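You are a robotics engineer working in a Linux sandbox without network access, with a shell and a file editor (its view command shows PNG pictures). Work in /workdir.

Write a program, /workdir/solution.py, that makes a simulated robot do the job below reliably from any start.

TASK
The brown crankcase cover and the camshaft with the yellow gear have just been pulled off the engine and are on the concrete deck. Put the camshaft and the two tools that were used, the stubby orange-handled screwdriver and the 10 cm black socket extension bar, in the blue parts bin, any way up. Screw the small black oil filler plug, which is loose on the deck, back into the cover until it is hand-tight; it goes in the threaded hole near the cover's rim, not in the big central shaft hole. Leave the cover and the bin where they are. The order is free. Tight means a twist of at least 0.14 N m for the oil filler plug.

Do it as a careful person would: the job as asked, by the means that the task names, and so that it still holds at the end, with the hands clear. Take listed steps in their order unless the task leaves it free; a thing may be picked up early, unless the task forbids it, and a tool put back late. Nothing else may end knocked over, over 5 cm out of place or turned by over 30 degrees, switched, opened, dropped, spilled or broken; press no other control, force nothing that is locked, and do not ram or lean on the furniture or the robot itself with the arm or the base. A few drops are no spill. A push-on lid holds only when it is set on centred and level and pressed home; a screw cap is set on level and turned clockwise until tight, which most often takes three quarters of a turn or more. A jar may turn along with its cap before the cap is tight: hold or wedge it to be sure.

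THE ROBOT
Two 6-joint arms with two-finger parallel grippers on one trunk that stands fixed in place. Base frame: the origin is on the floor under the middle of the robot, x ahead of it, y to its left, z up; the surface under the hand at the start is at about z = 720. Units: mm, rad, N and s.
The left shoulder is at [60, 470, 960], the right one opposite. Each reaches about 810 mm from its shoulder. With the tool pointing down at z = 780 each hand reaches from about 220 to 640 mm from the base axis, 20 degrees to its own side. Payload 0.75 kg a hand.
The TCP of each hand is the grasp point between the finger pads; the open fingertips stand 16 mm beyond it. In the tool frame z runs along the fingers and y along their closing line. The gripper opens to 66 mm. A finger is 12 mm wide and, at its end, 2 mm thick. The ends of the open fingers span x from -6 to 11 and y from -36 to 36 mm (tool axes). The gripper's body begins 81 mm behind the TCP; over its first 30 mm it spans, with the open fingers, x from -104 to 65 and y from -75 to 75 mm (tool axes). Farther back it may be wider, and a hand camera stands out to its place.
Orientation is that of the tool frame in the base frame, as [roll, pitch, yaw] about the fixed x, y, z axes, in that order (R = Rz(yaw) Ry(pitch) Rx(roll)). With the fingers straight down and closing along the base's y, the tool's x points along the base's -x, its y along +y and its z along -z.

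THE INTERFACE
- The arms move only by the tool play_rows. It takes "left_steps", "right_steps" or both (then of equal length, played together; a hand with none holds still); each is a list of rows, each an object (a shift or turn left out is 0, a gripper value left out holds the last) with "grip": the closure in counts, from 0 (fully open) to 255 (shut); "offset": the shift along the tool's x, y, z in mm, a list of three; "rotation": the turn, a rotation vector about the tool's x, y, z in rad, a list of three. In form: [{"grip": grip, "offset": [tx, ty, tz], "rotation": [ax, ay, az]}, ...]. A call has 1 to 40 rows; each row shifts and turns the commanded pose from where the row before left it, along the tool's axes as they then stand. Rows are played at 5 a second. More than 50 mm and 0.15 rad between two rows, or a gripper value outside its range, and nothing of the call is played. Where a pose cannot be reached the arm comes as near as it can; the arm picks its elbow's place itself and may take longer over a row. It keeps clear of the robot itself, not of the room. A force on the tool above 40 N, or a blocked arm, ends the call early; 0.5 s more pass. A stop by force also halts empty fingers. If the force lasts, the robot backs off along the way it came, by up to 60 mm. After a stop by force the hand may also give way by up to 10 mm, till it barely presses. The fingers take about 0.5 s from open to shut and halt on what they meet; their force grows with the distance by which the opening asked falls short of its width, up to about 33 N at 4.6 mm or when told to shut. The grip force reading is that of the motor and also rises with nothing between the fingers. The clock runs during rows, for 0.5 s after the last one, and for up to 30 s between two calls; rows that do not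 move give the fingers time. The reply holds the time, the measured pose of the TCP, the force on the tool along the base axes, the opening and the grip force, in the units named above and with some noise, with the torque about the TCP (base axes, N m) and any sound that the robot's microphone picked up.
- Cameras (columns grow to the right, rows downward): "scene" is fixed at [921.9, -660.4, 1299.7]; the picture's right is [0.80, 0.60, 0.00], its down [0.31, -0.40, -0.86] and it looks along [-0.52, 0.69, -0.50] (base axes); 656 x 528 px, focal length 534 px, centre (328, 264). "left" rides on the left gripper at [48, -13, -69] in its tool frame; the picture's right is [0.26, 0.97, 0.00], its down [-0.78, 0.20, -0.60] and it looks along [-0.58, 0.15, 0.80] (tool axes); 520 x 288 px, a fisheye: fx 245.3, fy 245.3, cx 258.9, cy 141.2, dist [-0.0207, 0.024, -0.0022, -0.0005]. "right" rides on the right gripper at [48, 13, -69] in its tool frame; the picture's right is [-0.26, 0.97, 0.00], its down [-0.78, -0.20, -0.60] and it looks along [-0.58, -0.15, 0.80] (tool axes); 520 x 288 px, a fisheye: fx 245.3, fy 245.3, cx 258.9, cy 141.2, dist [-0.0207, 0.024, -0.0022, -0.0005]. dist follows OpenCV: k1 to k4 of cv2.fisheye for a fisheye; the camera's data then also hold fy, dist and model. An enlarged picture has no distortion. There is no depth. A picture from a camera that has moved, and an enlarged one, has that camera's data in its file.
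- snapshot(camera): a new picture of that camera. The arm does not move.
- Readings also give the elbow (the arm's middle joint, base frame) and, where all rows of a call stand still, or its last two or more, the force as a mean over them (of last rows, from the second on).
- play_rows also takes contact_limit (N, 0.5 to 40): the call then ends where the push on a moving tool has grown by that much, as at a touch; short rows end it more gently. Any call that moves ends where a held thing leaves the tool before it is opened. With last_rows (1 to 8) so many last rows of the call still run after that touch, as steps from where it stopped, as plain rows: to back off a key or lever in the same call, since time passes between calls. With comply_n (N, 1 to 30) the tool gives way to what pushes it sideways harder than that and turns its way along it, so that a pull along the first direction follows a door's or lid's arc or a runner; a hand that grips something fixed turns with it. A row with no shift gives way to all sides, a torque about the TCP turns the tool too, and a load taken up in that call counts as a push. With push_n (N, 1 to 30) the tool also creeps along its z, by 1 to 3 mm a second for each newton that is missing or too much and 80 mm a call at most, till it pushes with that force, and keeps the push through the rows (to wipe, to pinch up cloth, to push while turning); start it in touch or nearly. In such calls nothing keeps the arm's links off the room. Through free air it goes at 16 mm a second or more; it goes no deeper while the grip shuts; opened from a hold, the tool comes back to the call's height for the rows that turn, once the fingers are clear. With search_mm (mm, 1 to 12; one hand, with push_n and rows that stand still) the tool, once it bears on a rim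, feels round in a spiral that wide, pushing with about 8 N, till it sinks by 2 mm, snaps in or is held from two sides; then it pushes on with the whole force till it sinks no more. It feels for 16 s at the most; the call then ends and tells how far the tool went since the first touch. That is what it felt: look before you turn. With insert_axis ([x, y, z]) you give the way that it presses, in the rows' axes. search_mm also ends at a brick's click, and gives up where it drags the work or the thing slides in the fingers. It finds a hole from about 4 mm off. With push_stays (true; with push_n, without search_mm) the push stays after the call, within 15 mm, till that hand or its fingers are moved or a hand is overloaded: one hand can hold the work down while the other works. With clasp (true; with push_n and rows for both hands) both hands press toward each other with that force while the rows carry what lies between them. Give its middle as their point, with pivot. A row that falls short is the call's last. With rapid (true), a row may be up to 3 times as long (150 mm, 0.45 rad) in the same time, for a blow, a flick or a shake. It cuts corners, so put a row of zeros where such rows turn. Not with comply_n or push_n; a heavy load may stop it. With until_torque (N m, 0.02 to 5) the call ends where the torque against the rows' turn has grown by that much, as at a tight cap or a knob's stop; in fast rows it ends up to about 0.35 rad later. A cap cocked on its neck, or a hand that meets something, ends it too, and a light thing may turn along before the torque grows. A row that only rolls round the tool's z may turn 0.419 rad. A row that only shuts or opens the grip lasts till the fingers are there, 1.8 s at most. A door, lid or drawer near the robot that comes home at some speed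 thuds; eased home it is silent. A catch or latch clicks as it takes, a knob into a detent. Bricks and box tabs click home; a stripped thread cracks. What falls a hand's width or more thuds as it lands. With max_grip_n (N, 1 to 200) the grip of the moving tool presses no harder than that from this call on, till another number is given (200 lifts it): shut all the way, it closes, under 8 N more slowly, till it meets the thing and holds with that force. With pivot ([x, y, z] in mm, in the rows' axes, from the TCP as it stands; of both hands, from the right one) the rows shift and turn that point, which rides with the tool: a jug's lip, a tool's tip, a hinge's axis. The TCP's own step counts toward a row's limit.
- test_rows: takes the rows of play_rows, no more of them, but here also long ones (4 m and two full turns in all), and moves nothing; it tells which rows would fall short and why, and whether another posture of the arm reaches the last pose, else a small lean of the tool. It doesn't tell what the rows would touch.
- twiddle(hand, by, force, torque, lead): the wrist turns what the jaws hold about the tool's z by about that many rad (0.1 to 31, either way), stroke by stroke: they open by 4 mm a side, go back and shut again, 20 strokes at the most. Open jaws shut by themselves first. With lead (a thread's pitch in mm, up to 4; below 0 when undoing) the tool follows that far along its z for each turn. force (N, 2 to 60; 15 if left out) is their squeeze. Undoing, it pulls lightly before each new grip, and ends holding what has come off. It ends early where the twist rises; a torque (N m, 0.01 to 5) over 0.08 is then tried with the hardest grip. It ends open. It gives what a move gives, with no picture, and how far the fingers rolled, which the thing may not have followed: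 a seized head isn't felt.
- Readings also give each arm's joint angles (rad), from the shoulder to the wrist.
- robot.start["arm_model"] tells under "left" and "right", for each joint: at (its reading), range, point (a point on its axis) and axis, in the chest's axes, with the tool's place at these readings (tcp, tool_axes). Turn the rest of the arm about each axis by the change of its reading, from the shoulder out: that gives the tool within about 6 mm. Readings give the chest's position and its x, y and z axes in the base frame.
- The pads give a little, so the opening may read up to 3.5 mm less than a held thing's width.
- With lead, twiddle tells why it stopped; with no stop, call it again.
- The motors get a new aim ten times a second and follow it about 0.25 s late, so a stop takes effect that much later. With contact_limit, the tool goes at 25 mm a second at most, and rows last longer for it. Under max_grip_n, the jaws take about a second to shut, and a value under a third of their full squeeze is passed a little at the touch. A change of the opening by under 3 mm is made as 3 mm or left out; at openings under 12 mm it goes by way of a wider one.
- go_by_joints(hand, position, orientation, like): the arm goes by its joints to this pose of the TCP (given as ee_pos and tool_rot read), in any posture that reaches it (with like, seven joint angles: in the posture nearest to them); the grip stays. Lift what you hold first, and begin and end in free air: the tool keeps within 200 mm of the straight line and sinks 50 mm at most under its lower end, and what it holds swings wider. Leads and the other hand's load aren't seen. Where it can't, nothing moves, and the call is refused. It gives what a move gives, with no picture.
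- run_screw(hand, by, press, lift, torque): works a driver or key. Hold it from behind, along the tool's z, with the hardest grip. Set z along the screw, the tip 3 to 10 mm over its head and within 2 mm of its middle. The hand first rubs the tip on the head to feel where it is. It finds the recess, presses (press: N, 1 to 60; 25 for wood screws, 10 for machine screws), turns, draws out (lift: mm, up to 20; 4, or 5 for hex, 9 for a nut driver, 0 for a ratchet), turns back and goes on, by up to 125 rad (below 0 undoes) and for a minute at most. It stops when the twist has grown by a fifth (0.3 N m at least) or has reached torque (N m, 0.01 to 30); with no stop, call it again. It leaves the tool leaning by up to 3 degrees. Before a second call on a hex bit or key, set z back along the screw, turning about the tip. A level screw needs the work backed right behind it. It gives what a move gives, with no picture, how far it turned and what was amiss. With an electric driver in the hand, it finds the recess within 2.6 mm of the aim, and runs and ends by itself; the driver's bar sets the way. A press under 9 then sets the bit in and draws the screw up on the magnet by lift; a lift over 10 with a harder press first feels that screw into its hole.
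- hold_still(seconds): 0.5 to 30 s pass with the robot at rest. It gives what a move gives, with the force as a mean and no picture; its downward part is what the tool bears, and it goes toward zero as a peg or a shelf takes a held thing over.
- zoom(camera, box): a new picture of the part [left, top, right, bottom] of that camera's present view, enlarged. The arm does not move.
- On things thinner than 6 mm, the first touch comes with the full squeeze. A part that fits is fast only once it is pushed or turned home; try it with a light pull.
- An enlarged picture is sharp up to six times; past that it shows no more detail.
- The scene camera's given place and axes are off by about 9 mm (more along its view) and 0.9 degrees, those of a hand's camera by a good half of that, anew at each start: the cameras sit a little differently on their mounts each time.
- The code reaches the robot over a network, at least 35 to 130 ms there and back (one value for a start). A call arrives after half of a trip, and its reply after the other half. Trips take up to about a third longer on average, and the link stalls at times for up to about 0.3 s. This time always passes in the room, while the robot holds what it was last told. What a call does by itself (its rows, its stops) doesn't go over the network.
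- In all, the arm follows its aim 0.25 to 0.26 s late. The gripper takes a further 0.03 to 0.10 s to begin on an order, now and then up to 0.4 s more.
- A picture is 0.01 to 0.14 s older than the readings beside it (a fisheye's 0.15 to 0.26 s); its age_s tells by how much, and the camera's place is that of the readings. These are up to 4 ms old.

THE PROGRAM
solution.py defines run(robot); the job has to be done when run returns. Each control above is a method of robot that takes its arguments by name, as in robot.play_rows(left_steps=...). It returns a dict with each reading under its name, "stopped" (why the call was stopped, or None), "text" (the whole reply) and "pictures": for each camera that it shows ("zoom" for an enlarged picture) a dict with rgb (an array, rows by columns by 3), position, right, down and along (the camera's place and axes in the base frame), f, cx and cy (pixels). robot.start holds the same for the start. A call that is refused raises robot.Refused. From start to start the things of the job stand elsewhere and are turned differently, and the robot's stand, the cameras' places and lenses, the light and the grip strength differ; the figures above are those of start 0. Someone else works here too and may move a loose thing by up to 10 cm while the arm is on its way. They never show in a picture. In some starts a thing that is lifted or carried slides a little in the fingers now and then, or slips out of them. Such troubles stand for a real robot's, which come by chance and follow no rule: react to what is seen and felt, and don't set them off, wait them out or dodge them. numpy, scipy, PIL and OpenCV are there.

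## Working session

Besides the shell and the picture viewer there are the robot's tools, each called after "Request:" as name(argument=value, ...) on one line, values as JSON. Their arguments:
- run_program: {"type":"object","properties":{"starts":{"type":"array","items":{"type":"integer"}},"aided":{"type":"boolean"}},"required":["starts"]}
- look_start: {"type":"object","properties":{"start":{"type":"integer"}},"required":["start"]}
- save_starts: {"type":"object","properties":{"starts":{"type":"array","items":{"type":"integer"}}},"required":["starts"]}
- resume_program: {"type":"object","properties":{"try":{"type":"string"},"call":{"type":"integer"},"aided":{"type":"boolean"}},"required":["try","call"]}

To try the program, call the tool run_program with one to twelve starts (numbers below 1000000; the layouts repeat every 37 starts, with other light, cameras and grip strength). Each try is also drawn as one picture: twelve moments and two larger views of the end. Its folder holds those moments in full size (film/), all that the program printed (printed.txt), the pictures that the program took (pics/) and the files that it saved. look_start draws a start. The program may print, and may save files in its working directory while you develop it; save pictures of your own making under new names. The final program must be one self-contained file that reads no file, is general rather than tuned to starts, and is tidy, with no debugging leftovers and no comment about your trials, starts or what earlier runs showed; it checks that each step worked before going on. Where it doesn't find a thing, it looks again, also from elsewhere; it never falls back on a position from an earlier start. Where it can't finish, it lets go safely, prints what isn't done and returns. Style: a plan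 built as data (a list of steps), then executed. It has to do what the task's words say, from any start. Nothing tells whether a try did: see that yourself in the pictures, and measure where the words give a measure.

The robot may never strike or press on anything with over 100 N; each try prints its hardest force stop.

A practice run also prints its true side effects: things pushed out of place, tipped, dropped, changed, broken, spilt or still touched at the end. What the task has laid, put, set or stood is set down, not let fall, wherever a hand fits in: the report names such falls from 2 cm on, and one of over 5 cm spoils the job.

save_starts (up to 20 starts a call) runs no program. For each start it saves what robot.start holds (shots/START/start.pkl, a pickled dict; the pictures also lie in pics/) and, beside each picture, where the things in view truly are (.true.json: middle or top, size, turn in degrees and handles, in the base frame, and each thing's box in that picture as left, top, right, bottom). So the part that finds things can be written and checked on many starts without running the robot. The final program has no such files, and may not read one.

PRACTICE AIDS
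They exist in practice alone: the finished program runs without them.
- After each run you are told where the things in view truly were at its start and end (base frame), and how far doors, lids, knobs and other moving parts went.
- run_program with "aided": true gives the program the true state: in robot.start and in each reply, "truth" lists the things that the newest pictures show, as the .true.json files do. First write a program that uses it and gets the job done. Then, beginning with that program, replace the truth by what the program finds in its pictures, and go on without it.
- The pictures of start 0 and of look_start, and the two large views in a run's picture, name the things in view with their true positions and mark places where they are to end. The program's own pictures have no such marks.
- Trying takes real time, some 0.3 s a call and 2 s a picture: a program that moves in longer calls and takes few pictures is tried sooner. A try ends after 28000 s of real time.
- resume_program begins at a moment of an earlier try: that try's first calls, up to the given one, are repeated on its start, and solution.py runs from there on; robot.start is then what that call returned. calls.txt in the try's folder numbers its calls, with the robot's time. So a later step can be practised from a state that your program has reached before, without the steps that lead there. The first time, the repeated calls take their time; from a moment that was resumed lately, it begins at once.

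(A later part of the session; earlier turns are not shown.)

```bash
cd /workdir && cat src/c_vision.py src/d_things.py
```

```text
# ---------------------------------------------------------------- outlines

# How far inside its outline, in mm, a highlight may hide a colour.
GLINT = {"gloss": 3.5, "orange": 5.0, "yellow": 3.0, "blue": 4.0}


def disc(radius, z, x=0.0, y=0.0, corners=32):
    angles = np.linspace(0, 2 * np.pi, corners, endpoint=False)
    return np.c_[x + radius * np.cos(angles), y + radius * np.sin(angles), np.full(corners, z)]


def rod(radius, low, high, end_radius=None):
    return np.vstack([disc(radius, low), disc(end_radius or radius, high)])


def block(xs, ys, zs):
    return np.array(list(itertools.product(xs, ys, zs)), float)


def fingers(opening):
    """Convex parts that enclose both fingers, in the tool frame."""
    half = opening / 2
    tip = np.vstack([block((-3.5, 8.5), (half - 0.3, half + 2.5), (16,)),
                     block((-15, 21), (half, half + 23), (-30,))])
    root = np.vstack([tip[4:], block((-24, 30), (half, half + 29), (-46, -72))])
    return [part * (1, side, 1) for part in (tip, root) for side in (1, -1)]


def ramp(values, low, high):
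    return np.clip((values - low) / (high - low), 0, 1)


def tint(view, name):
    """How strongly each pixel of the view shows the named colour."""
    if name not in view.tints:
        r, g, b = cv2.GaussianBlur(view.rgb.astype(np.float32), (0, 0), 0.7).transpose(2, 0, 1)
        brightest = np.maximum(np.maximum(r, g), b)
        if name == "blue":
            image = ramp((b - r) / (b + r + 25), 0.09, 0.24)
        elif name == "yellow":
            image = ramp((np.minimum(r, 1.25 * g) - b) / (r + 15), 0.42, 0.62)
        elif name == "orange":
            image = np.sqrt(ramp((r - np.maximum(g, b)) / (r + g + 25), 0.06, 0.36))
        else:
            image = 0.75 * np.log((np.percentile(brightest, 75) + 12) / (brightest + 12))
        view.tints[name] = image.astype(np.float32)
    return view.tints[name]


def draw_parts(view, parts):
    mask = np.zeros(view.rgb.shape[:2], np.uint8)
    for part in parts:
        ahead = part[(part - view.pose.p) @ view.pose.R[:, 2] > 1]
        if len(ahead) > 2:
            corners = np.clip(view.project(ahead), -2e4, 2e4).round().astype(np.int32)
            cv2.fillConvexPoly(mask, cv2.convexHull(corners), 1)
    return mask


def pick_pixels(image, pixels, method=cv2.INTER_LINEAR):
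    pixels = np.clip(pixels, -1e4, 1e4).astype(np.float32).reshape(len(pixels), -1, 2)
    return cv2.remap(image, pixels[..., 0], pixels[..., 1], method, borderMode=cv2.BORDER_REPLICATE)


def outline(view, parts, pose, count=120):
    """Points (in the thing's frame) on the visible outline, with outward normals in the picture."""
    hulls = []
    for part in parts:
        if np.min((pose(part) - view.pose.p) @ view.pose.R[:, 2]) < 10:
            return np.zeros((0, 3)), np.zeros((0, 2))
        pixels = view.project(pose(part))
        order = cv2.convexHull(pixels.astype(np.float32), returnPoints=False)[:, 0]
        edges = np.roll(pixels[order], -1, 0) - pixels[order]
        lengths = np.maximum(np.linalg.norm(edges, axis=1), 1e-6)
        hulls.append((part[order], pixels[order], edges[:, ::-1] * (1, -1) / lengths[:, None], lengths))
    around = cv2.arcLength(cv2.convexHull(np.vstack([hull[1] for hull in hulls]).astype(np.float32)), True)
    spacing = np.clip(min(around, sum(hull[3].sum() for hull in hulls)) / count, 1.5, 12)
    points, normals = [], []
    for hull in hulls:
        corners, _, outward, lengths = hull
        marks = np.r_[0, np.cumsum(lengths)]
        along = np.arange(spacing / 2, marks[-1], spacing)
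        edge = np.searchsorted(marks, along) - 1
        share = ((along - marks[edge]) / lengths[edge])[:, None]
        own = corners[edge] * (1 - share) + np.roll(corners, -1, 0)[edge] * share
        pixels = view.project(pose(own))
        keep = np.all((pixels > 2) & (pixels < np.subtract(view.rgb.shape[1::-1], 3)), 1)
        beyond = pixels + 1.5 * outward[edge]
        for other in hulls:
            if other is not hull:
                keep &= (beyond @ other[2].T - (other[1] * other[2]).sum(1)).max(1) > 0
        if keep.any():
            keep &= pick_pixels(view.clear, pixels, cv2.INTER_NEAREST)[:, 0] > 0
        points.append(own[keep])
        normals.append(outward[edge][keep])
    return np.vstack(points), np.vstack(normals)


def edges_near(view, colour, pixels, normals, reach):
    """Offset along each normal to the likeliest place where the colour ends, and its strength."""
    steps = np.linspace(-reach, reach, 41)
    gap = max(1.2, reach / 8)
    line = pixels[:, None] + steps[:, None] * normals[:, None]
    image, side = tint(view, colour), gap * normals[:, None]
    drop = pick_pixels(image, line - side) - pick_pixels(image, line + side)
    drop *= pick_pixels(view.clear, line - side, cv2.INTER_NEAREST)
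    best = np.argmax(drop * np.exp(-0.7 * (steps / reach) ** 2), 1)
    strength = drop[np.arange(len(drop)), best]
    near = np.abs(steps - steps[best][:, None]) <= 1.5 * gap
    weights = near * np.maximum(drop - 0.6 * strength[:, None], 0) + 1e-9
    return (weights * steps).sum(1) / weights.sum(1), strength


def traces(views, layers, pose):
    """For each view and colour: the outline's points, their pixels and normals, and the pixels per mm."""
    for view, (colour, parts) in itertools.product(views, layers):
        points, normals = outline(view, parts, pose)
        pixels = view.project(pose(points))
        if colour == "bore":
            near_rim = (normals * (view.project(pose(points) - UP) - pixels)).sum(1) > 0
            points, pixels, normals = points[near_rim], pixels[near_rim], normals[near_rim]
        if len(points) >= 4:
            yield view, colour, points, pixels, normals, view.f / np.mean((pose(points) - view.pose.p) @ view.pose.R[:, 2])


def in_view(views, layers, pose):
    """Tell whether the views show enough of the outline's place to judge by."""
    return sum(len(points) for _, _, points, *_ in traces(views, layers, pose)) >= 30


def outline_share(views, layers, pose):
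    """The share of the outline at which the colour ends, all sides counting alike; 0 if too little is in view."""
    found, weights = [], []
    for view, colour, _, pixels, normals, scale in traces(views, layers, pose):
        steps = max(1.5, 1.2 * scale) + np.r_[0, np.linspace(0, GLINT.get(colour, 0) * scale, 6)]
        steps[1:] *= -1
        shades = pick_pixels(tint(view, colour), pixels[:, None] + steps[:, None] * normals[:, None])
        found += list(shades[:, 1:].max(1) - shades[:, 0] > 0.22)
        weights += list(1 / (4 + (np.maximum(normals @ normals.T, 0) ** 4).sum(1)))
    return np.average(found, weights=weights) if len(found) >= 20 else 0.0


def fit_outline(views, layers, pose, spread, reach):
    """Fit a thing's pose to its outline in the views; gives the pose and the share of the outline found.

    layers: (colour, convex parts) pairs. spread: how far the pose may change, along and about
    the base axes. reach: first search range in mm.
    """
    start, spread, x = pose, np.asarray(spread, float), np.zeros(6)
    reaches = np.geomspace(reach, 1.5, int(np.log(reach) / 0.3) + 2)

    def moved(values):
        return start.turned(values[3:] * spread[3:], start.p).shifted(values[:3] * spread[:3])

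    for reach in np.r_[reaches[0], reaches, reaches[-1]]:
        normal, pull = np.eye(6), -x
        trials = [moved(x + 1e-3 * step) for step in np.eye(6)]
        for view, colour, points, pixels, normals, scale in traces(views, layers, moved(x)):
            offset, strength = edges_near(view, colour, pixels, normals, max(3.5, reach * scale))
            noise = max(0.6, 0.3 * reach * scale)
            J = np.array([((view.project(trial(points)) - pixels) * normals).sum(1) for trial in trials]) / (1e-3 * noise)
            weights = min(1, 12 / len(points)) * ramp(strength, 0.1, 0.45) / (1 + (offset / noise) ** 2)
            normal, pull = normal + (J * weights) @ J.T, pull + J @ (weights * offset / noise)
        x = x + np.linalg.solve(normal, pull)
    return moved(x), outline_share(views, layers, moved(x))


# ---------------------------------------------------------------- things

BIN_FLOOR, BIN_RIM = 4.0, 125.0
BOSS_TOP = 56.0
THREAD_START, THREAD_END = BOSS_TOP - 8.3, BOSS_TOP - 11.8
FLANGE_TOP, TAB_THICKNESS = 16.7, 5.8

# Where a thing is taken: the stretch of its axis, its width there, how far the closing line
# may be turned about the axis, the height over the ground that the fingertips keep, and the
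# greatest lean that is welcome (below 0 the camera is on the low side and sees the thing's foot).
Hold = namedtuple("Hold", "stretch width spin tips lean", defaults=(1.0,))


class Thing:
    """A thing's looks (coloured convex parts), its body and the ways it rests and is held."""

    def __init__(self, name, layers, body, rests=((0, 0),), turns=24, trust=0.6, standing=None, lying=None):
        self.name, self.layers, self.body, self.turns, self.trust = name, layers, body, turns, trust
        self.standing, self.lying = standing, lying
        self.corners = np.vstack(body)
        self.middle = (self.corners.min(0) + self.corners.max(0)) / 2
        self.radius = np.linalg.norm(self.corners - self.middle, axis=1).max()
        self.rests = [self.set_down(turn([0.0, tilt, 0.0]) @ yaw_turn(roll), np.zeros(3))
                      for tilt, roll in np.radians(rests)]
        self.pose, self.lost = None, True

    def set_down(self, axes, spot):
        """The pose with these axes that has the middle over the spot and touches its height."""
        return Pose(spot - np.r_[axes[:2] @ self.middle, (self.corners @ axes[2]).min()], axes)

    @property
    def centre(self):
        return self.pose(self.middle)

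    @property
    def upright(self):
        return self.pose.R[2, 2] > 0.8

    @property
    def hold(self):
        return self.standing if self.upright else self.lying


def bin_wall(xs, ys, top):
    flare = 1 + 0.04 * top / BIN_RIM
    return np.vstack([block(xs, ys, (0,)), block(xs, ys, (top,)) * (flare, flare, 1)])


def make_things():
    plug = [rod(9, 0, 11.8), rod(14.35, 11.8, FLANGE_TOP), block((-12.7, 12.7), (-2.7, 2.7), (FLANGE_TOP, 36.4))]
    bar = [rod(4.8, -32.4, 23.5), rod(4.8, 23.5, 37.8, 8.2), rod(8.2, 37.8, 50)]
    handle, cap = rod(13.7, -25, 25), rod(13.7, -47, -25)
    gear, shaft = rod(43, 103.5, 112.5), rod(9.7, 21, 103.5)
    tub = [bin_wall((-71, 71), (-112, 112), 70), bin_wall((-71, 71), (108, 112), BIN_RIM)]
    tub += [bin_wall(xs, (-112, 112), BIN_RIM) for xs in ((-71, -66), (66, 71))]
    walls = [block((-78, 78), (-122, -109), (0, 71)), block((-78, 78), (98, 122), (0, BIN_RIM))]
    walls += [block((side * x, side * 80), ys, (0, BIN_RIM))
              for side in (1, -1) for x, ys in ((68, (-122, 122)), (56, (-122, -108)))]
    bolts = [(-43.5, -34.3), (90.5, -118), (198, -41.5), (55, 124), (-6.8, 56)]
    rim = np.array([(-54, -40), (90, -130), (158, -101), (210, -44), (178, 58), (53, 136), (-17, 62)])
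    shell = np.vstack([np.c_[rim, np.full(len(rim), z)] for z in (0, 45)])
    things = [
        Thing("cover", [("bore", [disc(9, 53.4)]), ("dark", [disc(20, 51, 75)]),
                        ("bore", [disc(4.3, 30.6, x, y, 12) for x, y in bolts])],
              [shell, rod(14.5, 0, BOSS_TOP), rod(36, 0, 53) + (75, 0, 0)], turns=120, trust=0.65),
        Thing("bin", [("blue", tub)], walls, turns=48, trust=0.65),
        Thing("camshaft", [("yellow", [gear, shaft])], [gear, shaft, rod(7, 0, 147)], [(0, 0), (71, 0)],
              trust=0.5, standing=Hold((133, 136), 14, 1.6, 122), lying=Hold((55, 75), 19.4, 0.3, 16)),
        Thing("screwdriver", [("orange", [handle]), ("gloss", [cap])], [handle, cap, rod(3, 25, 60)],
              [(90, 0)], lying=Hold((-37, 15), 27.4, 0.6, 2.5)),
        Thing("bar", [("gloss", bar)], bar + [rod(4, -48, -32.4)], [(87.5, 0)], turns=48, trust=0.8,
              lying=Hold((-24, 14), 9.6, 0.25, 1.0)),
        Thing("plug", [("dark", plug)], plug,
              [(0, 0), (0, 45), (0, 90), (0, 135), (66, 0), (66, 90), (96, 0), (118, 90)], trust=0.75,
              standing=Hold((28, 29), TAB_THICKNESS, 0.0, FLANGE_TOP + 3, -0.4),
              lying=Hold((14, 15), 28.7, 0.2, 2.5))]
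    return {thing.name: thing for thing in things}


# ---------------------------------------------------------------- finding things

CELL = 2.0
SHOULDER, WORK_RADIUS = (60.0, 470.0), 720.0
CONTRAST = {"blue": 0.6, "yellow": 0.6, "orange": 0.6, "dark": 0.8, "gloss": 0.8, "bore": 0.5}
ON_DECK = [30, 30, 0.7, 0.005, 0.005, 0.4]


def evidence(views, colour, grid):
    """The colour of each point of the grid: its median over the views, or for the tall bin its least."""
    stack = []
    for view in views:
        steep = unit(view.pose.p - grid)[..., 2] > 0.5
        seen = steep & (view.sample(view.clear, grid, cv2.INTER_NEAREST) > 0)
        stack.append(np.where(seen, view.sample(tint(view, colour), grid), np.inf))
    stack = np.sort(stack, 0)
    count = np.isfinite(stack).sum(0, keepdims=True)
    ranks = (0 * count,) * 2 if colour == "blue" else (np.maximum(count - 1, 0) // 2, count // 2)
    middle = sum(np.take_along_axis(stack, rank, 0)[0] for rank in ranks)
    image = np.where(count[0] > 0, middle / 2, 0).astype(np.float32)
    if colour in ("dark", "gloss", "bore"):
        return cv2.morphologyEx(image, cv2.MORPH_TOPHAT, cv2.getStructuringElement(cv2.MORPH_ELLIPSE, (25, 25)))
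    return image


def contrast_kernel(parts, pose):
    """Weights that take the mean over the parts' footprint less the mean round it."""
    half = int(max(np.abs(pose(part)[:, :2]).max() for part in parts) / CELL) + 8
    inside = np.zeros((2 * half + 1,) * 2, np.uint8)
    for part in parts:
        corners = cv2.convexHull((16 * (pose(part)[:, :2] / CELL + half)).round().astype(np.int32))
        cv2.fillConvexPoly(inside, corners, 1, shift=4)
    away = cv2.distanceTransform(1 - inside, cv2.DIST_L2, 3)
    around = (away > 1) & (away < 5)
    return (inside / inside.sum() - around / around.sum()).astype(np.float32)


def candidates(views, thing, rest, low, high, taken):
    """Likely poses of the thing in this rest within the region, away from the taken bodies."""
    border = int(thing.radius / CELL) + 6
    low, high = low - border * CELL, high + border * CELL
    heights = [rest(parts[0])[:, 2] for _, parts in thing.layers]
    grids = [plane_grid(low, high, CELL, DECK + max(z.mean(), z.max() - 15)) for z in heights]
    maps = [evidence(views, colour, grid) / CONTRAST[colour] for (colour, _), grid in zip(thing.layers, grids)]
    turns = 1 if thing.standing and rest.R[2, 2] > 0.9 else thing.turns
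    poses = [Pose([0, 0, 0], yaw_turn(2 * np.pi * k / turns)) @ rest for k in range(turns)]
    scores = []
    for pose in poses:
        each = [cv2.filter2D(image, -1, contrast_kernel(parts, pose)) for image, (_, parts) in zip(maps, thing.layers)]
        scores.append(np.min(each, 0) + 0.3 * np.mean(each, 0))
    best, which = np.pad(np.max(scores, 0)[border:-border, border:-border], border), np.argmax(scores, 0)
    best *= np.hypot(grids[0][..., 0] - SHOULDER[0], np.abs(grids[0][..., 1]) - SHOULDER[1]) < WORK_RADIUS + thing.radius
    for body in taken:
        cv2.fillConvexPoly(best, cv2.convexHull(((body[:, :2] - low) / CELL).round().astype(np.int32)), 0)
    for _ in range(5):
        row, column = np.unravel_index(np.argmax(best), best.shape)
        if best[row, column] > 0.12:
            pose = poses[which[row, column]].shifted([*grids[0][row, column, :2], DECK])
            yield pose
            if turns > 1:
                yield pose.turned(np.pi * UP, pose(thing.middle))
            cv2.circle(best, (int(column), int(row)), 15, 0, -1)


def best_views(views, point, count=6):
    """The views that show a point largest and from above."""
    def worth(view):
        pixel, ray = view.project(point), view.pose.p - point
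        shown = np.all((pixel > 10) & (pixel < len(view.rgb) - 10)) and view.clear[int(pixel[1]), int(pixel[0])]
        return shown * view.f * ray[2] / (ray @ ray)
    return [view for view in sorted(views, key=worth, reverse=True)[:count] if worth(view) > 0]


def search(views, thing, low, high, taken, ground):
    """The pose of the thing that fits the views best, and the share of its outline found."""
    best = None, 0.0
    for rest in thing.rests if views else []:
        if best[1] > 0.85 and rest.R[2, 2] < 0.9:
            break
        for pose in candidates(views, thing, rest.shifted(ground * UP), np.array(low), np.array(high), taken):
            fit = fit_outline(best_views(views, pose(thing.middle)), thing.layers, pose, ON_DECK, 4 + thing.radius / 14)
            best = max(best, fit, key=lambda fit: fit[1])
    return best
```

```bash
cd /workdir && cat src/e_space.py src/f_cell.py src/h_run.py
```

```text
# ---------------------------------------------------------------- room to move

FINGER_END = 16.0
PAD_MIDDLE = 2.5
WRIST_BEHIND = 200.0
LEAST_ROOM, GOOD_ROOM, AMPLE_ROOM = 4.5, 8.0, 20.0
NOTHING = np.zeros((0, 3))
CHANCE = np.random.default_rng(0)
BIN_AREA, BIN_INSIDE = (45.0, 90.0), (68.0, 110.0)
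PLATE = block((-200, PLATE_FRONT), (-600, 600), PLATE_HEIGHTS)
HAND_BODY = [block((-21, 21), (-76, 76), (-72, -101)), block((20, 65), (-26, 26), (-70, -96)),
             np.array([(x, y, z) for x, z in ((-104, -95), (-113, -118), (-76, -138), (-68, -112)) for y in (-26, 26)]),
             block((-72, 20), (-24, 24), (-120, -136)), block((-36, 22), (-24, 24), (-100, -135)),
             rod(38, -130, -235)]

# Where a thing is to be set down: the spot, the half sizes of the area round it (in the spot's
# axes), the best place in it, whether it must stand, and the thing that takes it or else the
# outline on the deck that it must stay within.
Site = namedtuple("Site", "spot half best upright holder outline", defaults=(False, None, None))
Move = namedtuple("Move", "cost arm grasp place")


def skin(parts, step=10.0):
    """Points spread over the surfaces of convex parts."""
    points = []
    for part in parts:
        for corners in part[ConvexHull(part).simplices]:
            n = int(np.linalg.norm(corners - np.roll(corners, 1, 0), axis=1).max() / step) + 1
            points.append(np.array([(i, j, n - i - j) for i in range(n + 1) for j in range(n + 1 - i)]) @ corners / n)
    points = np.vstack([part for part in parts if len(part) < 20] + points)
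    return points[np.unique((points / step).round(), axis=0, return_index=True)[1]]


@functools.cache
def hand_skin(opening):
    return np.vstack([skin(fingers(opening), 8.0), skin(HAND_BODY)])


class Space:
    """The deck and the bodies on it, each taken as a column that reaches down to the deck."""

    def __init__(self, parts):
        self.columns = [(np.unique(ConvexHull(part[:, :2]).equations.round(3), axis=0), part.min(0), part.max(0))
                        for part in parts]

    def margins(self, points, limit):
        """For each column near the points, how far they are beside it and above it."""
        low, high = points.min(0) - limit, points.max(0) + limit
        for sides, first, last in self.columns:
            if (first[:2] < high[:2]).all() and (last > low).all():
                yield (sides[:, :2] @ points[:, :2].T + sides[:, 2:]).max(0), points[:, 2] - last[2]

    def gaps(self, points, limit=AMPLE_ROOM):
        gaps = np.full(len(points), limit)
        for beside, above in self.margins(points, limit):
            gaps = np.minimum(gaps, np.maximum(beside, above))
        return gaps

    def hand_gaps(self, tool, opening, load=NOTHING, landing=AMPLE_ROOM):
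        """Gaps round the hand and its load (points in the tool frame).

        The fingertips and the load have landing added to their height over the deck.
        """
        own = hand_skin(round(opening))
        points = tool(np.vstack([own, load]))
        height = points[:, 2] - DECK + landing
        height[:len(own)] -= landing * (own[:, 2] < -15)
        return np.minimum(self.gaps(points), height)

    def lift_needed(self, points):
        """How far the points have to be raised to be well clear of every column."""
        return max([0.0] + [np.max(GOOD_ROOM - above - 9 * np.maximum(beside - GOOD_ROOM, 0))
                            for beside, above in self.margins(points, AMPLE_ROOM)])


def crowding(gaps):
    """A smooth cost of narrow gaps."""
    return (5 * np.log1p(np.sum(np.exp((5 - gaps) / 2) - np.exp((5 - AMPLE_ROOM) / 2)))
            + 0.5 * np.maximum(6 - gaps, 0).sum())


def strain(arm, tool, rise=0.0):
    """Cost of a pose and the way up from it: it grows steeply near the ends of the arm's reach."""
    wrist = tool.p - WRIST_BEHIND * tool.R[:, 2] - arm.shoulder
    reach = max(np.linalg.norm(wrist), np.linalg.norm(wrist + rise * UP))
    roll = abs(wrap(heading(tool.R[:, 1]) - np.pi / 2 - heading(wrist)))
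    return (0.002 * max(reach - 550, 0) ** 2 + 0.5 * max(reach - 583, 0) ** 1.5 + 0.1 * max(230 - reach, 0)
            + 12 * (1 + tool.R[2, 2]) + 100 * max(roll - 2.7, 0) ** 2)


def optimise(cost, ranges, rounds):
    """Good points within the ranges, the cheapest first, by evolving a crowd of them."""
    low, high = np.transpose(ranges)
    crowd = sorted(((cost(x), tuple(x)) for x in CHANCE.uniform(low, high, (20 * rounds, len(low)))))
    for size, spread in ((24, 0.15), (10, 0.06), (4, 0.03)):
        for k, (value, x) in enumerate(crowd[:size]):
            step, stride = spread, np.zeros(len(low))
            for _ in range(24 * rounds // size):
                change = step * (high - low) * CHANCE.normal(size=len(low)) * (CHANCE.random(len(low)) < 0.5)
                ahead = np.clip(x + change + stride * CHANCE.normal(1, 1), low, high)
                trial = cost(ahead)
                if trial < value:
                    value, x, stride, step = trial, tuple(ahead), 0.5 * (stride + ahead - x), step * 1.3
                else:
                    stride, step = 0.8 * stride, step * 0.95
            crowd[k] = value, x
        crowd.sort()
    return [np.array(x) for _, x in crowd[:24]]


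def grasp_pose(thing, station, spin, lean, flip):
    """Tool pose that closes across the thing's axis at a station, leaning about the closing line."""
    axis = thing.pose.R[:, 2]
    across = unit(thing.pose.R[:, 1] * (1, 1, 0) if thing.upright else cross(UP, axis))
    y = np.sign(flip) * turn(spin * axis) @ across
    z = turn(lean * y) @ unit(y[2] * y - UP)
    axes = np.c_[cross(y, z), y, z]
    point, ground = thing.pose([0, 0, station]), thing.pose(thing.corners)[:, 2].min()
    slant = 5.5 * abs(axes[2, 0]) + (thing.hold.width / 2 + 5) * abs(y[2])
    beyond = min((point[2] - ground - thing.hold.tips - slant) / -z[2], FINGER_END)
    return Pose(point - axes @ (PAD_MIDDLE, 0, FINGER_END - beyond), axes), beyond


def landing_pose(thing, held, site, x, y, yaw, lean, lean_to):
    """Pose of the held thing as it touches the site."""
    if site.upright or thing.upright:
        axes = thing.pose.R
        sideways = cross(axes[:, 2], UP)
        tilt = np.arctan2(np.linalg.norm(sideways), axes[2, 2])
        axes = yaw_turn(yaw) @ turn(tilt * unit(sideways + 1e-12)) @ axes
    else:
        axes = pointing_down(site.spot.p, yaw, lean, lean_to).R @ held.R
    return thing.set_down(axes, site.spot([x, y, 0]))


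def clearing_height(site):
    return BIN_RIM + 15 if site.half == BIN_AREA else 30.0


def plan_move(arm, thing, site, others):
    """The best way for the arm to take the thing (unless it holds it) to the site, or None."""
    space = Space(others)
    at_grasp = Space(others + [thing.pose(part) for part in thing.body if np.ptp(part[:, 0]) > FULL_OPENING])
    hold, surface = thing.hold, skin(thing.body) if any(site.half) else NOTHING
    rise, width = clearing_height(site), arm.opening if arm.load else hold.width
    stands = site.upright or thing.upright

    def move(values):
        grasp, beyond = (thing.pose @ arm.held.inverse(), 9.0) if arm.load else grasp_pose(thing, *values[5:])
        held = grasp.inverse() @ thing.pose
        landing = landing_pose(thing, held, site, *values[:5])
        place, drop, sink = landing @ held.inverse(), 0.0, 0.0
        if stands:
            gaps = space.hand_gaps(place, width + 12, held(surface))
        else:
            drop = space.lift_needed(np.vstack([place(hand_skin(round(width + 12))), landing(surface)]))
            sink = drop + max(landing(thing.middle)[2] - site.spot.p[2] - thing.rests[-1](thing.middle)[2], 0)
            place, gaps = place.shifted(drop * UP), np.array([AMPLE_ROOM])
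        cost = strain(arm, place, rise) + 0.0003 * np.sum((values[:2] - site.best) ** 2)
        cost += 0.1 * (sink + drop) + 0.3 * max(sink - 15, 0) + 0.6 * max(drop - 10, 0)
        if site.outline is not None:
            cost += sink
            cost += max(0, (site.outline @ [*landing(thing.middle)[:2], 1]).max())
            cost -= 0.15 * space.gaps(landing(surface), 80.0).min()
        if not arm.load:
            gaps = np.r_[gaps, at_grasp.hand_gaps(grasp, width + 18)]
            cost += strain(arm, grasp, 30.0) + 12 * grasp.R[2, 1] ** 2 + 2 * max(4 - beyond, 0)
            cost += 0.002 * (values[5] - np.mean(hold.stretch)) ** 2 + 25 * np.clip(values[7] - hold.lean, 0, 0.4)
        return Move(cost + crowding(gaps), arm, grasp, place), gaps.min() >= LEAST_ROOM and sink < 42

    out = arm.bearing(site.spot.p)
    ranges = [(-site.half[0], site.half[0]), (-site.half[1], site.half[1]),
              (out - 3.3, out + 3.3), (-0.2, 0.9), (out - 1, out + 1)]
    if not arm.load:
        ranges += [hold.stretch, (-hold.spin, hold.spin), (-0.9, 0.9), (-1, 1)]
    for values in optimise(lambda values: move(values)[0].cost, ranges, 30 if stands else 8 * len(ranges)):
        found, sound = move(values)
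        poses = [found.place, found.place.shifted(rise * UP)]
        poses += [] if arm.load else [found.grasp, found.grasp.shifted(30 * UP)]
        if sound and all(arm.joints_for(pose) is not None for pose in poses):
            return found
    return None


# ---------------------------------------------------------------- the work cell

# Left-hand poses (the right hand mirrors them): x, y, z, yaw, lean, way of the lean.
SURVEY = [(330, 260, 1030, 0, 10, 180), (300, 420, 1000, 80, 8, 0), (430, 400, 970, 35, 14, 90),
          (540, 300, 1000, -10, 18, 0), (500, 190, 990, -60, 12, -90), (400, 190, 960, -110, 12, 120),
          (420, 200, 1010, -20, 15, 150), (320, 220, 980, -150, 10, -30), (350, 380, 1040, -70, 10, -150)]
FURTHER_SURVEY = [(x + 60, y + 30, z - 20, yaw + 25, 22, 20) for x, y, z, yaw, *_ in SURVEY[:5]]
PARKED = (300, 430, 1010, 0, 0, 0)
REGION = np.array([(120, -620), (900, 680)])
IN_HAND = [0.8, 0.6, 4, 0.015, 0.05, 0.02]


def mirrored(arm, x, y, z, yaw, lean, lean_to):
    return pointing_down([x, arm.side * y, z], *np.radians([arm.side * yaw, lean, arm.side * lean_to]))


class Cell:
    """Both arms and what is known of the things."""

    def __init__(self, robot):
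        self.robot, self.state = robot, robot.start
        self.arms = [Arm(self, hand) for hand in HANDS]
        self.things = make_things()
        self.deck = None

    def call(self, name, **arguments):
        self.state = getattr(self.robot, name)(**arguments)
        return self.state["stopped"]

    def rest(self):
        self.call("hold_still", seconds=0.5)

    def bodies(self, *left_out):
        left_out += tuple(arm.load for arm in self.arms)
        return [PLATE] + [thing.pose(part) for thing in self.things.values()
                          if thing.pose and thing not in left_out for part in thing.body]

    def room(self, arm, tools, *left_out):
        """The narrowest gap round the hand and its load in each of the poses."""
        space = Space(self.bodies(*left_out))
        load = arm.held(skin(arm.load.body)) if arm.load else NOTHING
        return np.array([space.hand_gaps(tool, arm.opening, load, 0.0).min() for tool in tools])

    def travel(self, arm, goal):
        """Take the hand to the goal by its joints, as high over the things as is needed."""
        if arm.adrift:
            arm.jump(arm.q)
        ways, routes = [arm.ways_up(q) for q in (arm.q, arm.reach(goal))], []
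        for out, back in sorted(itertools.product(*ways), key=lambda pair: len(pair[0]) + len(pair[1])):
            path = [*out, *joint_line(out[-1], back[-1]), *back[-2::-1]]
            tools = [arm.tool_at(q) for q in path]
            gaps = self.room(arm, tools)
            wanted = [gaps[end] - 0.5 + 0.08 * np.array([tool.gap(tools[end])[0] for tool in tools]) for end in (0, -1)]
            routes.append((np.min(gaps - np.minimum(np.minimum(*wanted), 16)), path))
            if routes[-1][0] >= 0:
                break
        arm.lead(max(routes, key=lambda route: route[0])[1][1:])

    def park(self, arm):
        goal = mirrored(arm, *PARKED)
        if arm.pose.gap(goal)[0] > 30:
            self.travel(arm, goal)

    def make_way(self, arm):
        for other in self.arms:
            if other is not arm:
                self.park(other)

    def sweep(self, poses):
        """Wide views of the deck from the empty hands."""
        views, arms = [], [arm for arm in self.arms if not arm.load]
        for pose in poses:
            for arm in arms:
                if arm.pose.p[2] > DECK + 220:
                    arm.jump(arm.reach(mirrored(arm, *pose)))
                else:
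                    self.travel(arm, mirrored(arm, *pose))
            self.rest()
            views += [arm.look() for arm in arms]
        return views

    def viewpoints(self, arm, point, radius, distance, count, slant):
        """Poses that show what lies round the point from above and from different sides."""
        spots = np.array([(48 - ahead * (depth + 69), aside * (depth + 69), depth) for depth in distance + np.arange(0, 81, 40)
                          for ahead in (0.15, 0.3, 0.5) for aside in (-0.7, -0.35, 0, 0.35, 0.7)])
        ring = np.vstack([disc(0.8 * radius, 0), disc(0.4 * radius, 0)])
        worth = 45 * arm.visible(spots[:, None] + ring) - 0.06 * (np.linalg.norm(spots, axis=1) - distance)
        out, eye, options = arm.bearing(point), arm.camera_at(Pose([0, 0, 0])).p, []
        for yaw, lean in itertools.product(np.radians(range(-150, 151, 30)), np.radians(range(0, 60, 8))):
            axes = pointing_down(point, out + yaw, lean, out).R
            for spot, gain in zip(spots, worth):
                tool, ray = Pose(point - axes @ spot, axes), unit(axes @ (eye - spot))
                options.append((strain(arm, tool) + 40 * abs(np.cos(slant) - ray[2]) + 0.5 * abs(yaw) - gain, ray, tool))
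        options = sorted(options, key=lambda option: option[0])[:500]
        costs, rays = (np.array([option[k] for option in options]) for k in (0, 1))
        chosen = []
        while len(chosen) < count and costs.min() < 100:
            best = np.argmin(costs)
            costs[best], (_, ray, tool) = np.inf, options[best]
            if arm.joints_for(tool) is not None and self.room(arm, [tool])[0] > 15:
                chosen.append(tool)
                costs += 12 * np.exp(-np.sum((rays - ray) ** 2, 1) / 0.12)
        return sorted(chosen, key=lambda tool: np.abs(arm.joints_for(tool) - arm.q).max())

    def views_of(self, arm, point, radius, distance, count, slant=0.0):
        self.make_way(arm)
        views = []
        for tool in self.viewpoints(arm, point, radius, distance, count, slant):
            self.travel(arm, tool)
            self.rest()
            views.append(arm.look(point, radius + 15))
        return views

    def nearest_arm(self, point):
        """The arm that is best placed for a point; one that is at work there is preferred."""
        return min(self.arms, key=lambda arm: np.linalg.norm(arm.shoulder - point) + np.linalg.norm(arm.pose.p - point))

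    def recognise(self, thing, views, region=REGION, ground=0.0):
        """Search the views for the thing and keep its pose if it is there; a doubtful find gets a closer look."""
        holders = [self.things[name] for name in ("cover", "bin") if name != thing.name and not ground]
        taken = [holder.pose(holder.corners) for holder in holders if not holder.lost]
        pose, share = search(views, thing, *region, taken, ground)
        trace("recognise", thing.name, round(share, 2), pose and pose(thing.middle), "ground", ground)
        trust = thing.trust * (0.75 if ground else 1.0)
        if 0.6 * trust < share < trust and not ground:
            centre = pose(thing.middle)
            views = self.views_of(self.nearest_arm(centre), centre, thing.radius + 20, 150, 3, slant=0.45)
            pose, share = search(views, thing, centre[:2] - 40, centre[:2] + 40, taken, ground)
            trace("closer", thing.name, round(share, 2), pose and pose(thing.middle))
        if share >= trust:
            thing.pose, thing.lost = pose, False
        return share >= trust

    def confirm(self, thing, views, layers=None):
        """Refine the thing's pose in the views; tells whether it is still where it was."""
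        pose, share = fit_outline(views, layers or thing.layers, thing.pose, ON_DECK, 5)
        shift = np.linalg.norm(pose(thing.middle) - thing.centre)
        trace("confirm", thing.name, round(share, 2), pose(thing.middle) - thing.centre)
        thing.lost = share < 0.8 * thing.trust or shift > 8
        if not thing.lost:
            thing.pose = pose
        return not thing.lost

    def in_bin(self, thing):
        place = self.things["bin"].pose.inverse()(thing.centre)
        return (np.abs(place[:2]) < BIN_INSIDE).all() and place[2] < BIN_RIM

    def look_in_bin(self, thing):
        tub = self.things["bin"]
        views = self.views_of(self.nearest_arm(tub.centre), tub.pose(BIN_FLOOR * UP), 110, 170, 2)
        return self.recognise(thing, views, [tub.pose.p[:2] - 115, tub.pose.p[:2] + 115], BIN_FLOOR)

    def find(self, thing):
        """Look for a thing that is not where it was: nearby at first, then everywhere."""
        thing.lost, views = True, []
        if thing.pose:
            spot = np.r_[thing.centre[:2], DECK]
            views = self.views_of(self.nearest_arm(spot), spot, 100 + thing.radius, 190, 3, slant=0.45)
            if self.recognise(thing, views, [spot[:2] - 170, spot[:2] + 170]):
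                return
        if thing.lying and not self.things["bin"].lost and self.look_in_bin(thing):
            return
        for poses in (SURVEY, FURTHER_SURVEY):
            views += self.sweep(poses)
            if self.recognise(thing, views):
                return
        raise Trouble(f"the {thing.name} was not found")

    def feel_load(self, arm):
        """Tell whether the hand still holds its load; if not, that is lost somewhere below it."""
        self.rest()
        if arm.load and arm.opening < 2.5:
            thing, arm.load = arm.load, None
            thing.pose, thing.lost = thing.set_down(thing.rests[-1].R, np.r_[arm.pose.p[:2], DECK]), True
        return arm.load is not None

    def check_load(self, arm):
        """Make sure of the load; of one that stands, measure how it sits and tell how far it has slid."""
        thing = arm.load
        if not self.feel_load(arm):
            raise Trouble(f"the {thing.name} is not in the hand")
        if not thing.upright:
            return 0.0
        view = arm.look(arm.pose(arm.held(thing.middle)), thing.radius + 15, at_load=True)
        held, share = fit_held(view, thing, arm.pose, arm.held)
        slid = np.linalg.norm(held(thing.corners) - arm.held(thing.corners), axis=1).max()
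        trace("held", thing.name, round(share, 2), "slid", round(slid, 1), "w", arm.opening, held.p)
        if share < 0.45:
            return 0.0
        thing.pose, arm.held = thing.pose @ arm.held.inverse() @ held, held
        return slid


def fit_held(view, thing, tool, held):
    """The pose in the tool frame of a thing that may have slid down and swung between the pads."""
    down = -(held.R @ thing.pose.R.T)[:, 2]
    pads = Pose([PAD_MIDDLE, 0, 8], turn([0, np.arctan2(down[0], down[2]), 0]))
    local = copy.copy(view)
    local.pose = (tool @ pads).inverse() @ view.pose
    layers = [(colour, [(pads.inverse() @ held)(part) for part in parts]) for colour, parts in thing.layers]
    fits = []
    for swing, slide in itertools.product((0.0, -0.25, 0.25, -0.5, 0.5), (0, 9)):
        slip, share = fit_outline([local], layers, Pose([0, 0, slide], turn([0, swing, 0])), IN_HAND, 6)
        fits.append((share - 0.2 * abs(swing) - 0.005 * slide, pads @ slip @ pads.inverse() @ held))
        if share > 0.85:
            break
    return max(fits, key=lambda fit: fit[0])[::-1]


# ---------------------------------------------------------------- the plan

Step = namedtuple("Step", "aim action arguments", defaults=((),))
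PLAN = [
    Step("survey the deck", survey),
    Step("put the extension bar in the bin", put_in_bin, ("bar",)),
    Step("put the screwdriver in the bin", put_in_bin, ("screwdriver",)),
    Step("put the camshaft in the bin", put_in_bin, ("camshaft",)),
    Step("set the filler plug in its hole", insert_plug),
    Step("screw the filler plug tight", screw_plug),
    Step("move the hands clear", clear_hands),
]
ATTEMPTS = 5


def attempt(cell, action, *arguments):
    """Run an action; gives what went wrong, or None."""
    try:
        action(cell, *arguments)
    except (Trouble, cell.robot.Refused) as trouble:
        return trouble
    return None


def back_off(cell, arm):
    """Draw a low hand straight up, so that what follows starts in free air."""
    loaded = cell.feel_load(arm)
    if arm.pose.p[2] < DECK + 180:
        if not loaded:
            arm.grip(min(arm.opening + 12, FULL_OPENING))
        arm.jump(arm.q)
        ways = [arm.pose.shifted(height * UP) for height in (140, 90, 60, 30)]
        arm.follow([next((way for way in ways if arm.joints_for(way) is not None), drawn_back(arm.pose))], pace=10)


def unload(cell, arm):
    """Set down what the hand still holds: on free deck, or else straight below."""
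    if arm.load:
        attempt(cell, put_on_deck, arm, deck_site(cell, Site(arm.pose, (0, 0), (0, 0))))
    if arm.load:
        height = arm.pose(arm.held(arm.load.corners))[:, 2].min() - DECK
        attempt(cell, lambda _: arm.follow([arm.pose.shifted(-height * UP)], pace=5, free=False))
        arm.load.lost, arm.load = True, None
        attempt(cell, back_off, arm)


def run(robot):
    cell, undone = Cell(robot), []
    for step in PLAN:
        for _ in range(ATTEMPTS):
            trouble = attempt(cell, step.action, *step.arguments)
            if trouble is None:
                print(f"Done: {step.aim}.")
                break
            print(f"Trouble ({step.aim}): {trouble}.")
            for arm in cell.arms:
                attempt(cell, back_off, arm)
        else:
            undone.append(step.aim)
            for arm in cell.arms:
                unload(cell, arm)
            if step.action is survey:
                undone = [step.aim for step in PLAN]
                break
        trace("STEP", step.aim, checkpoint(cell, PLAN.index(step)))
    print("NOT done: " + "; ".join(undone) + "." if undone else "The job is done.")
```

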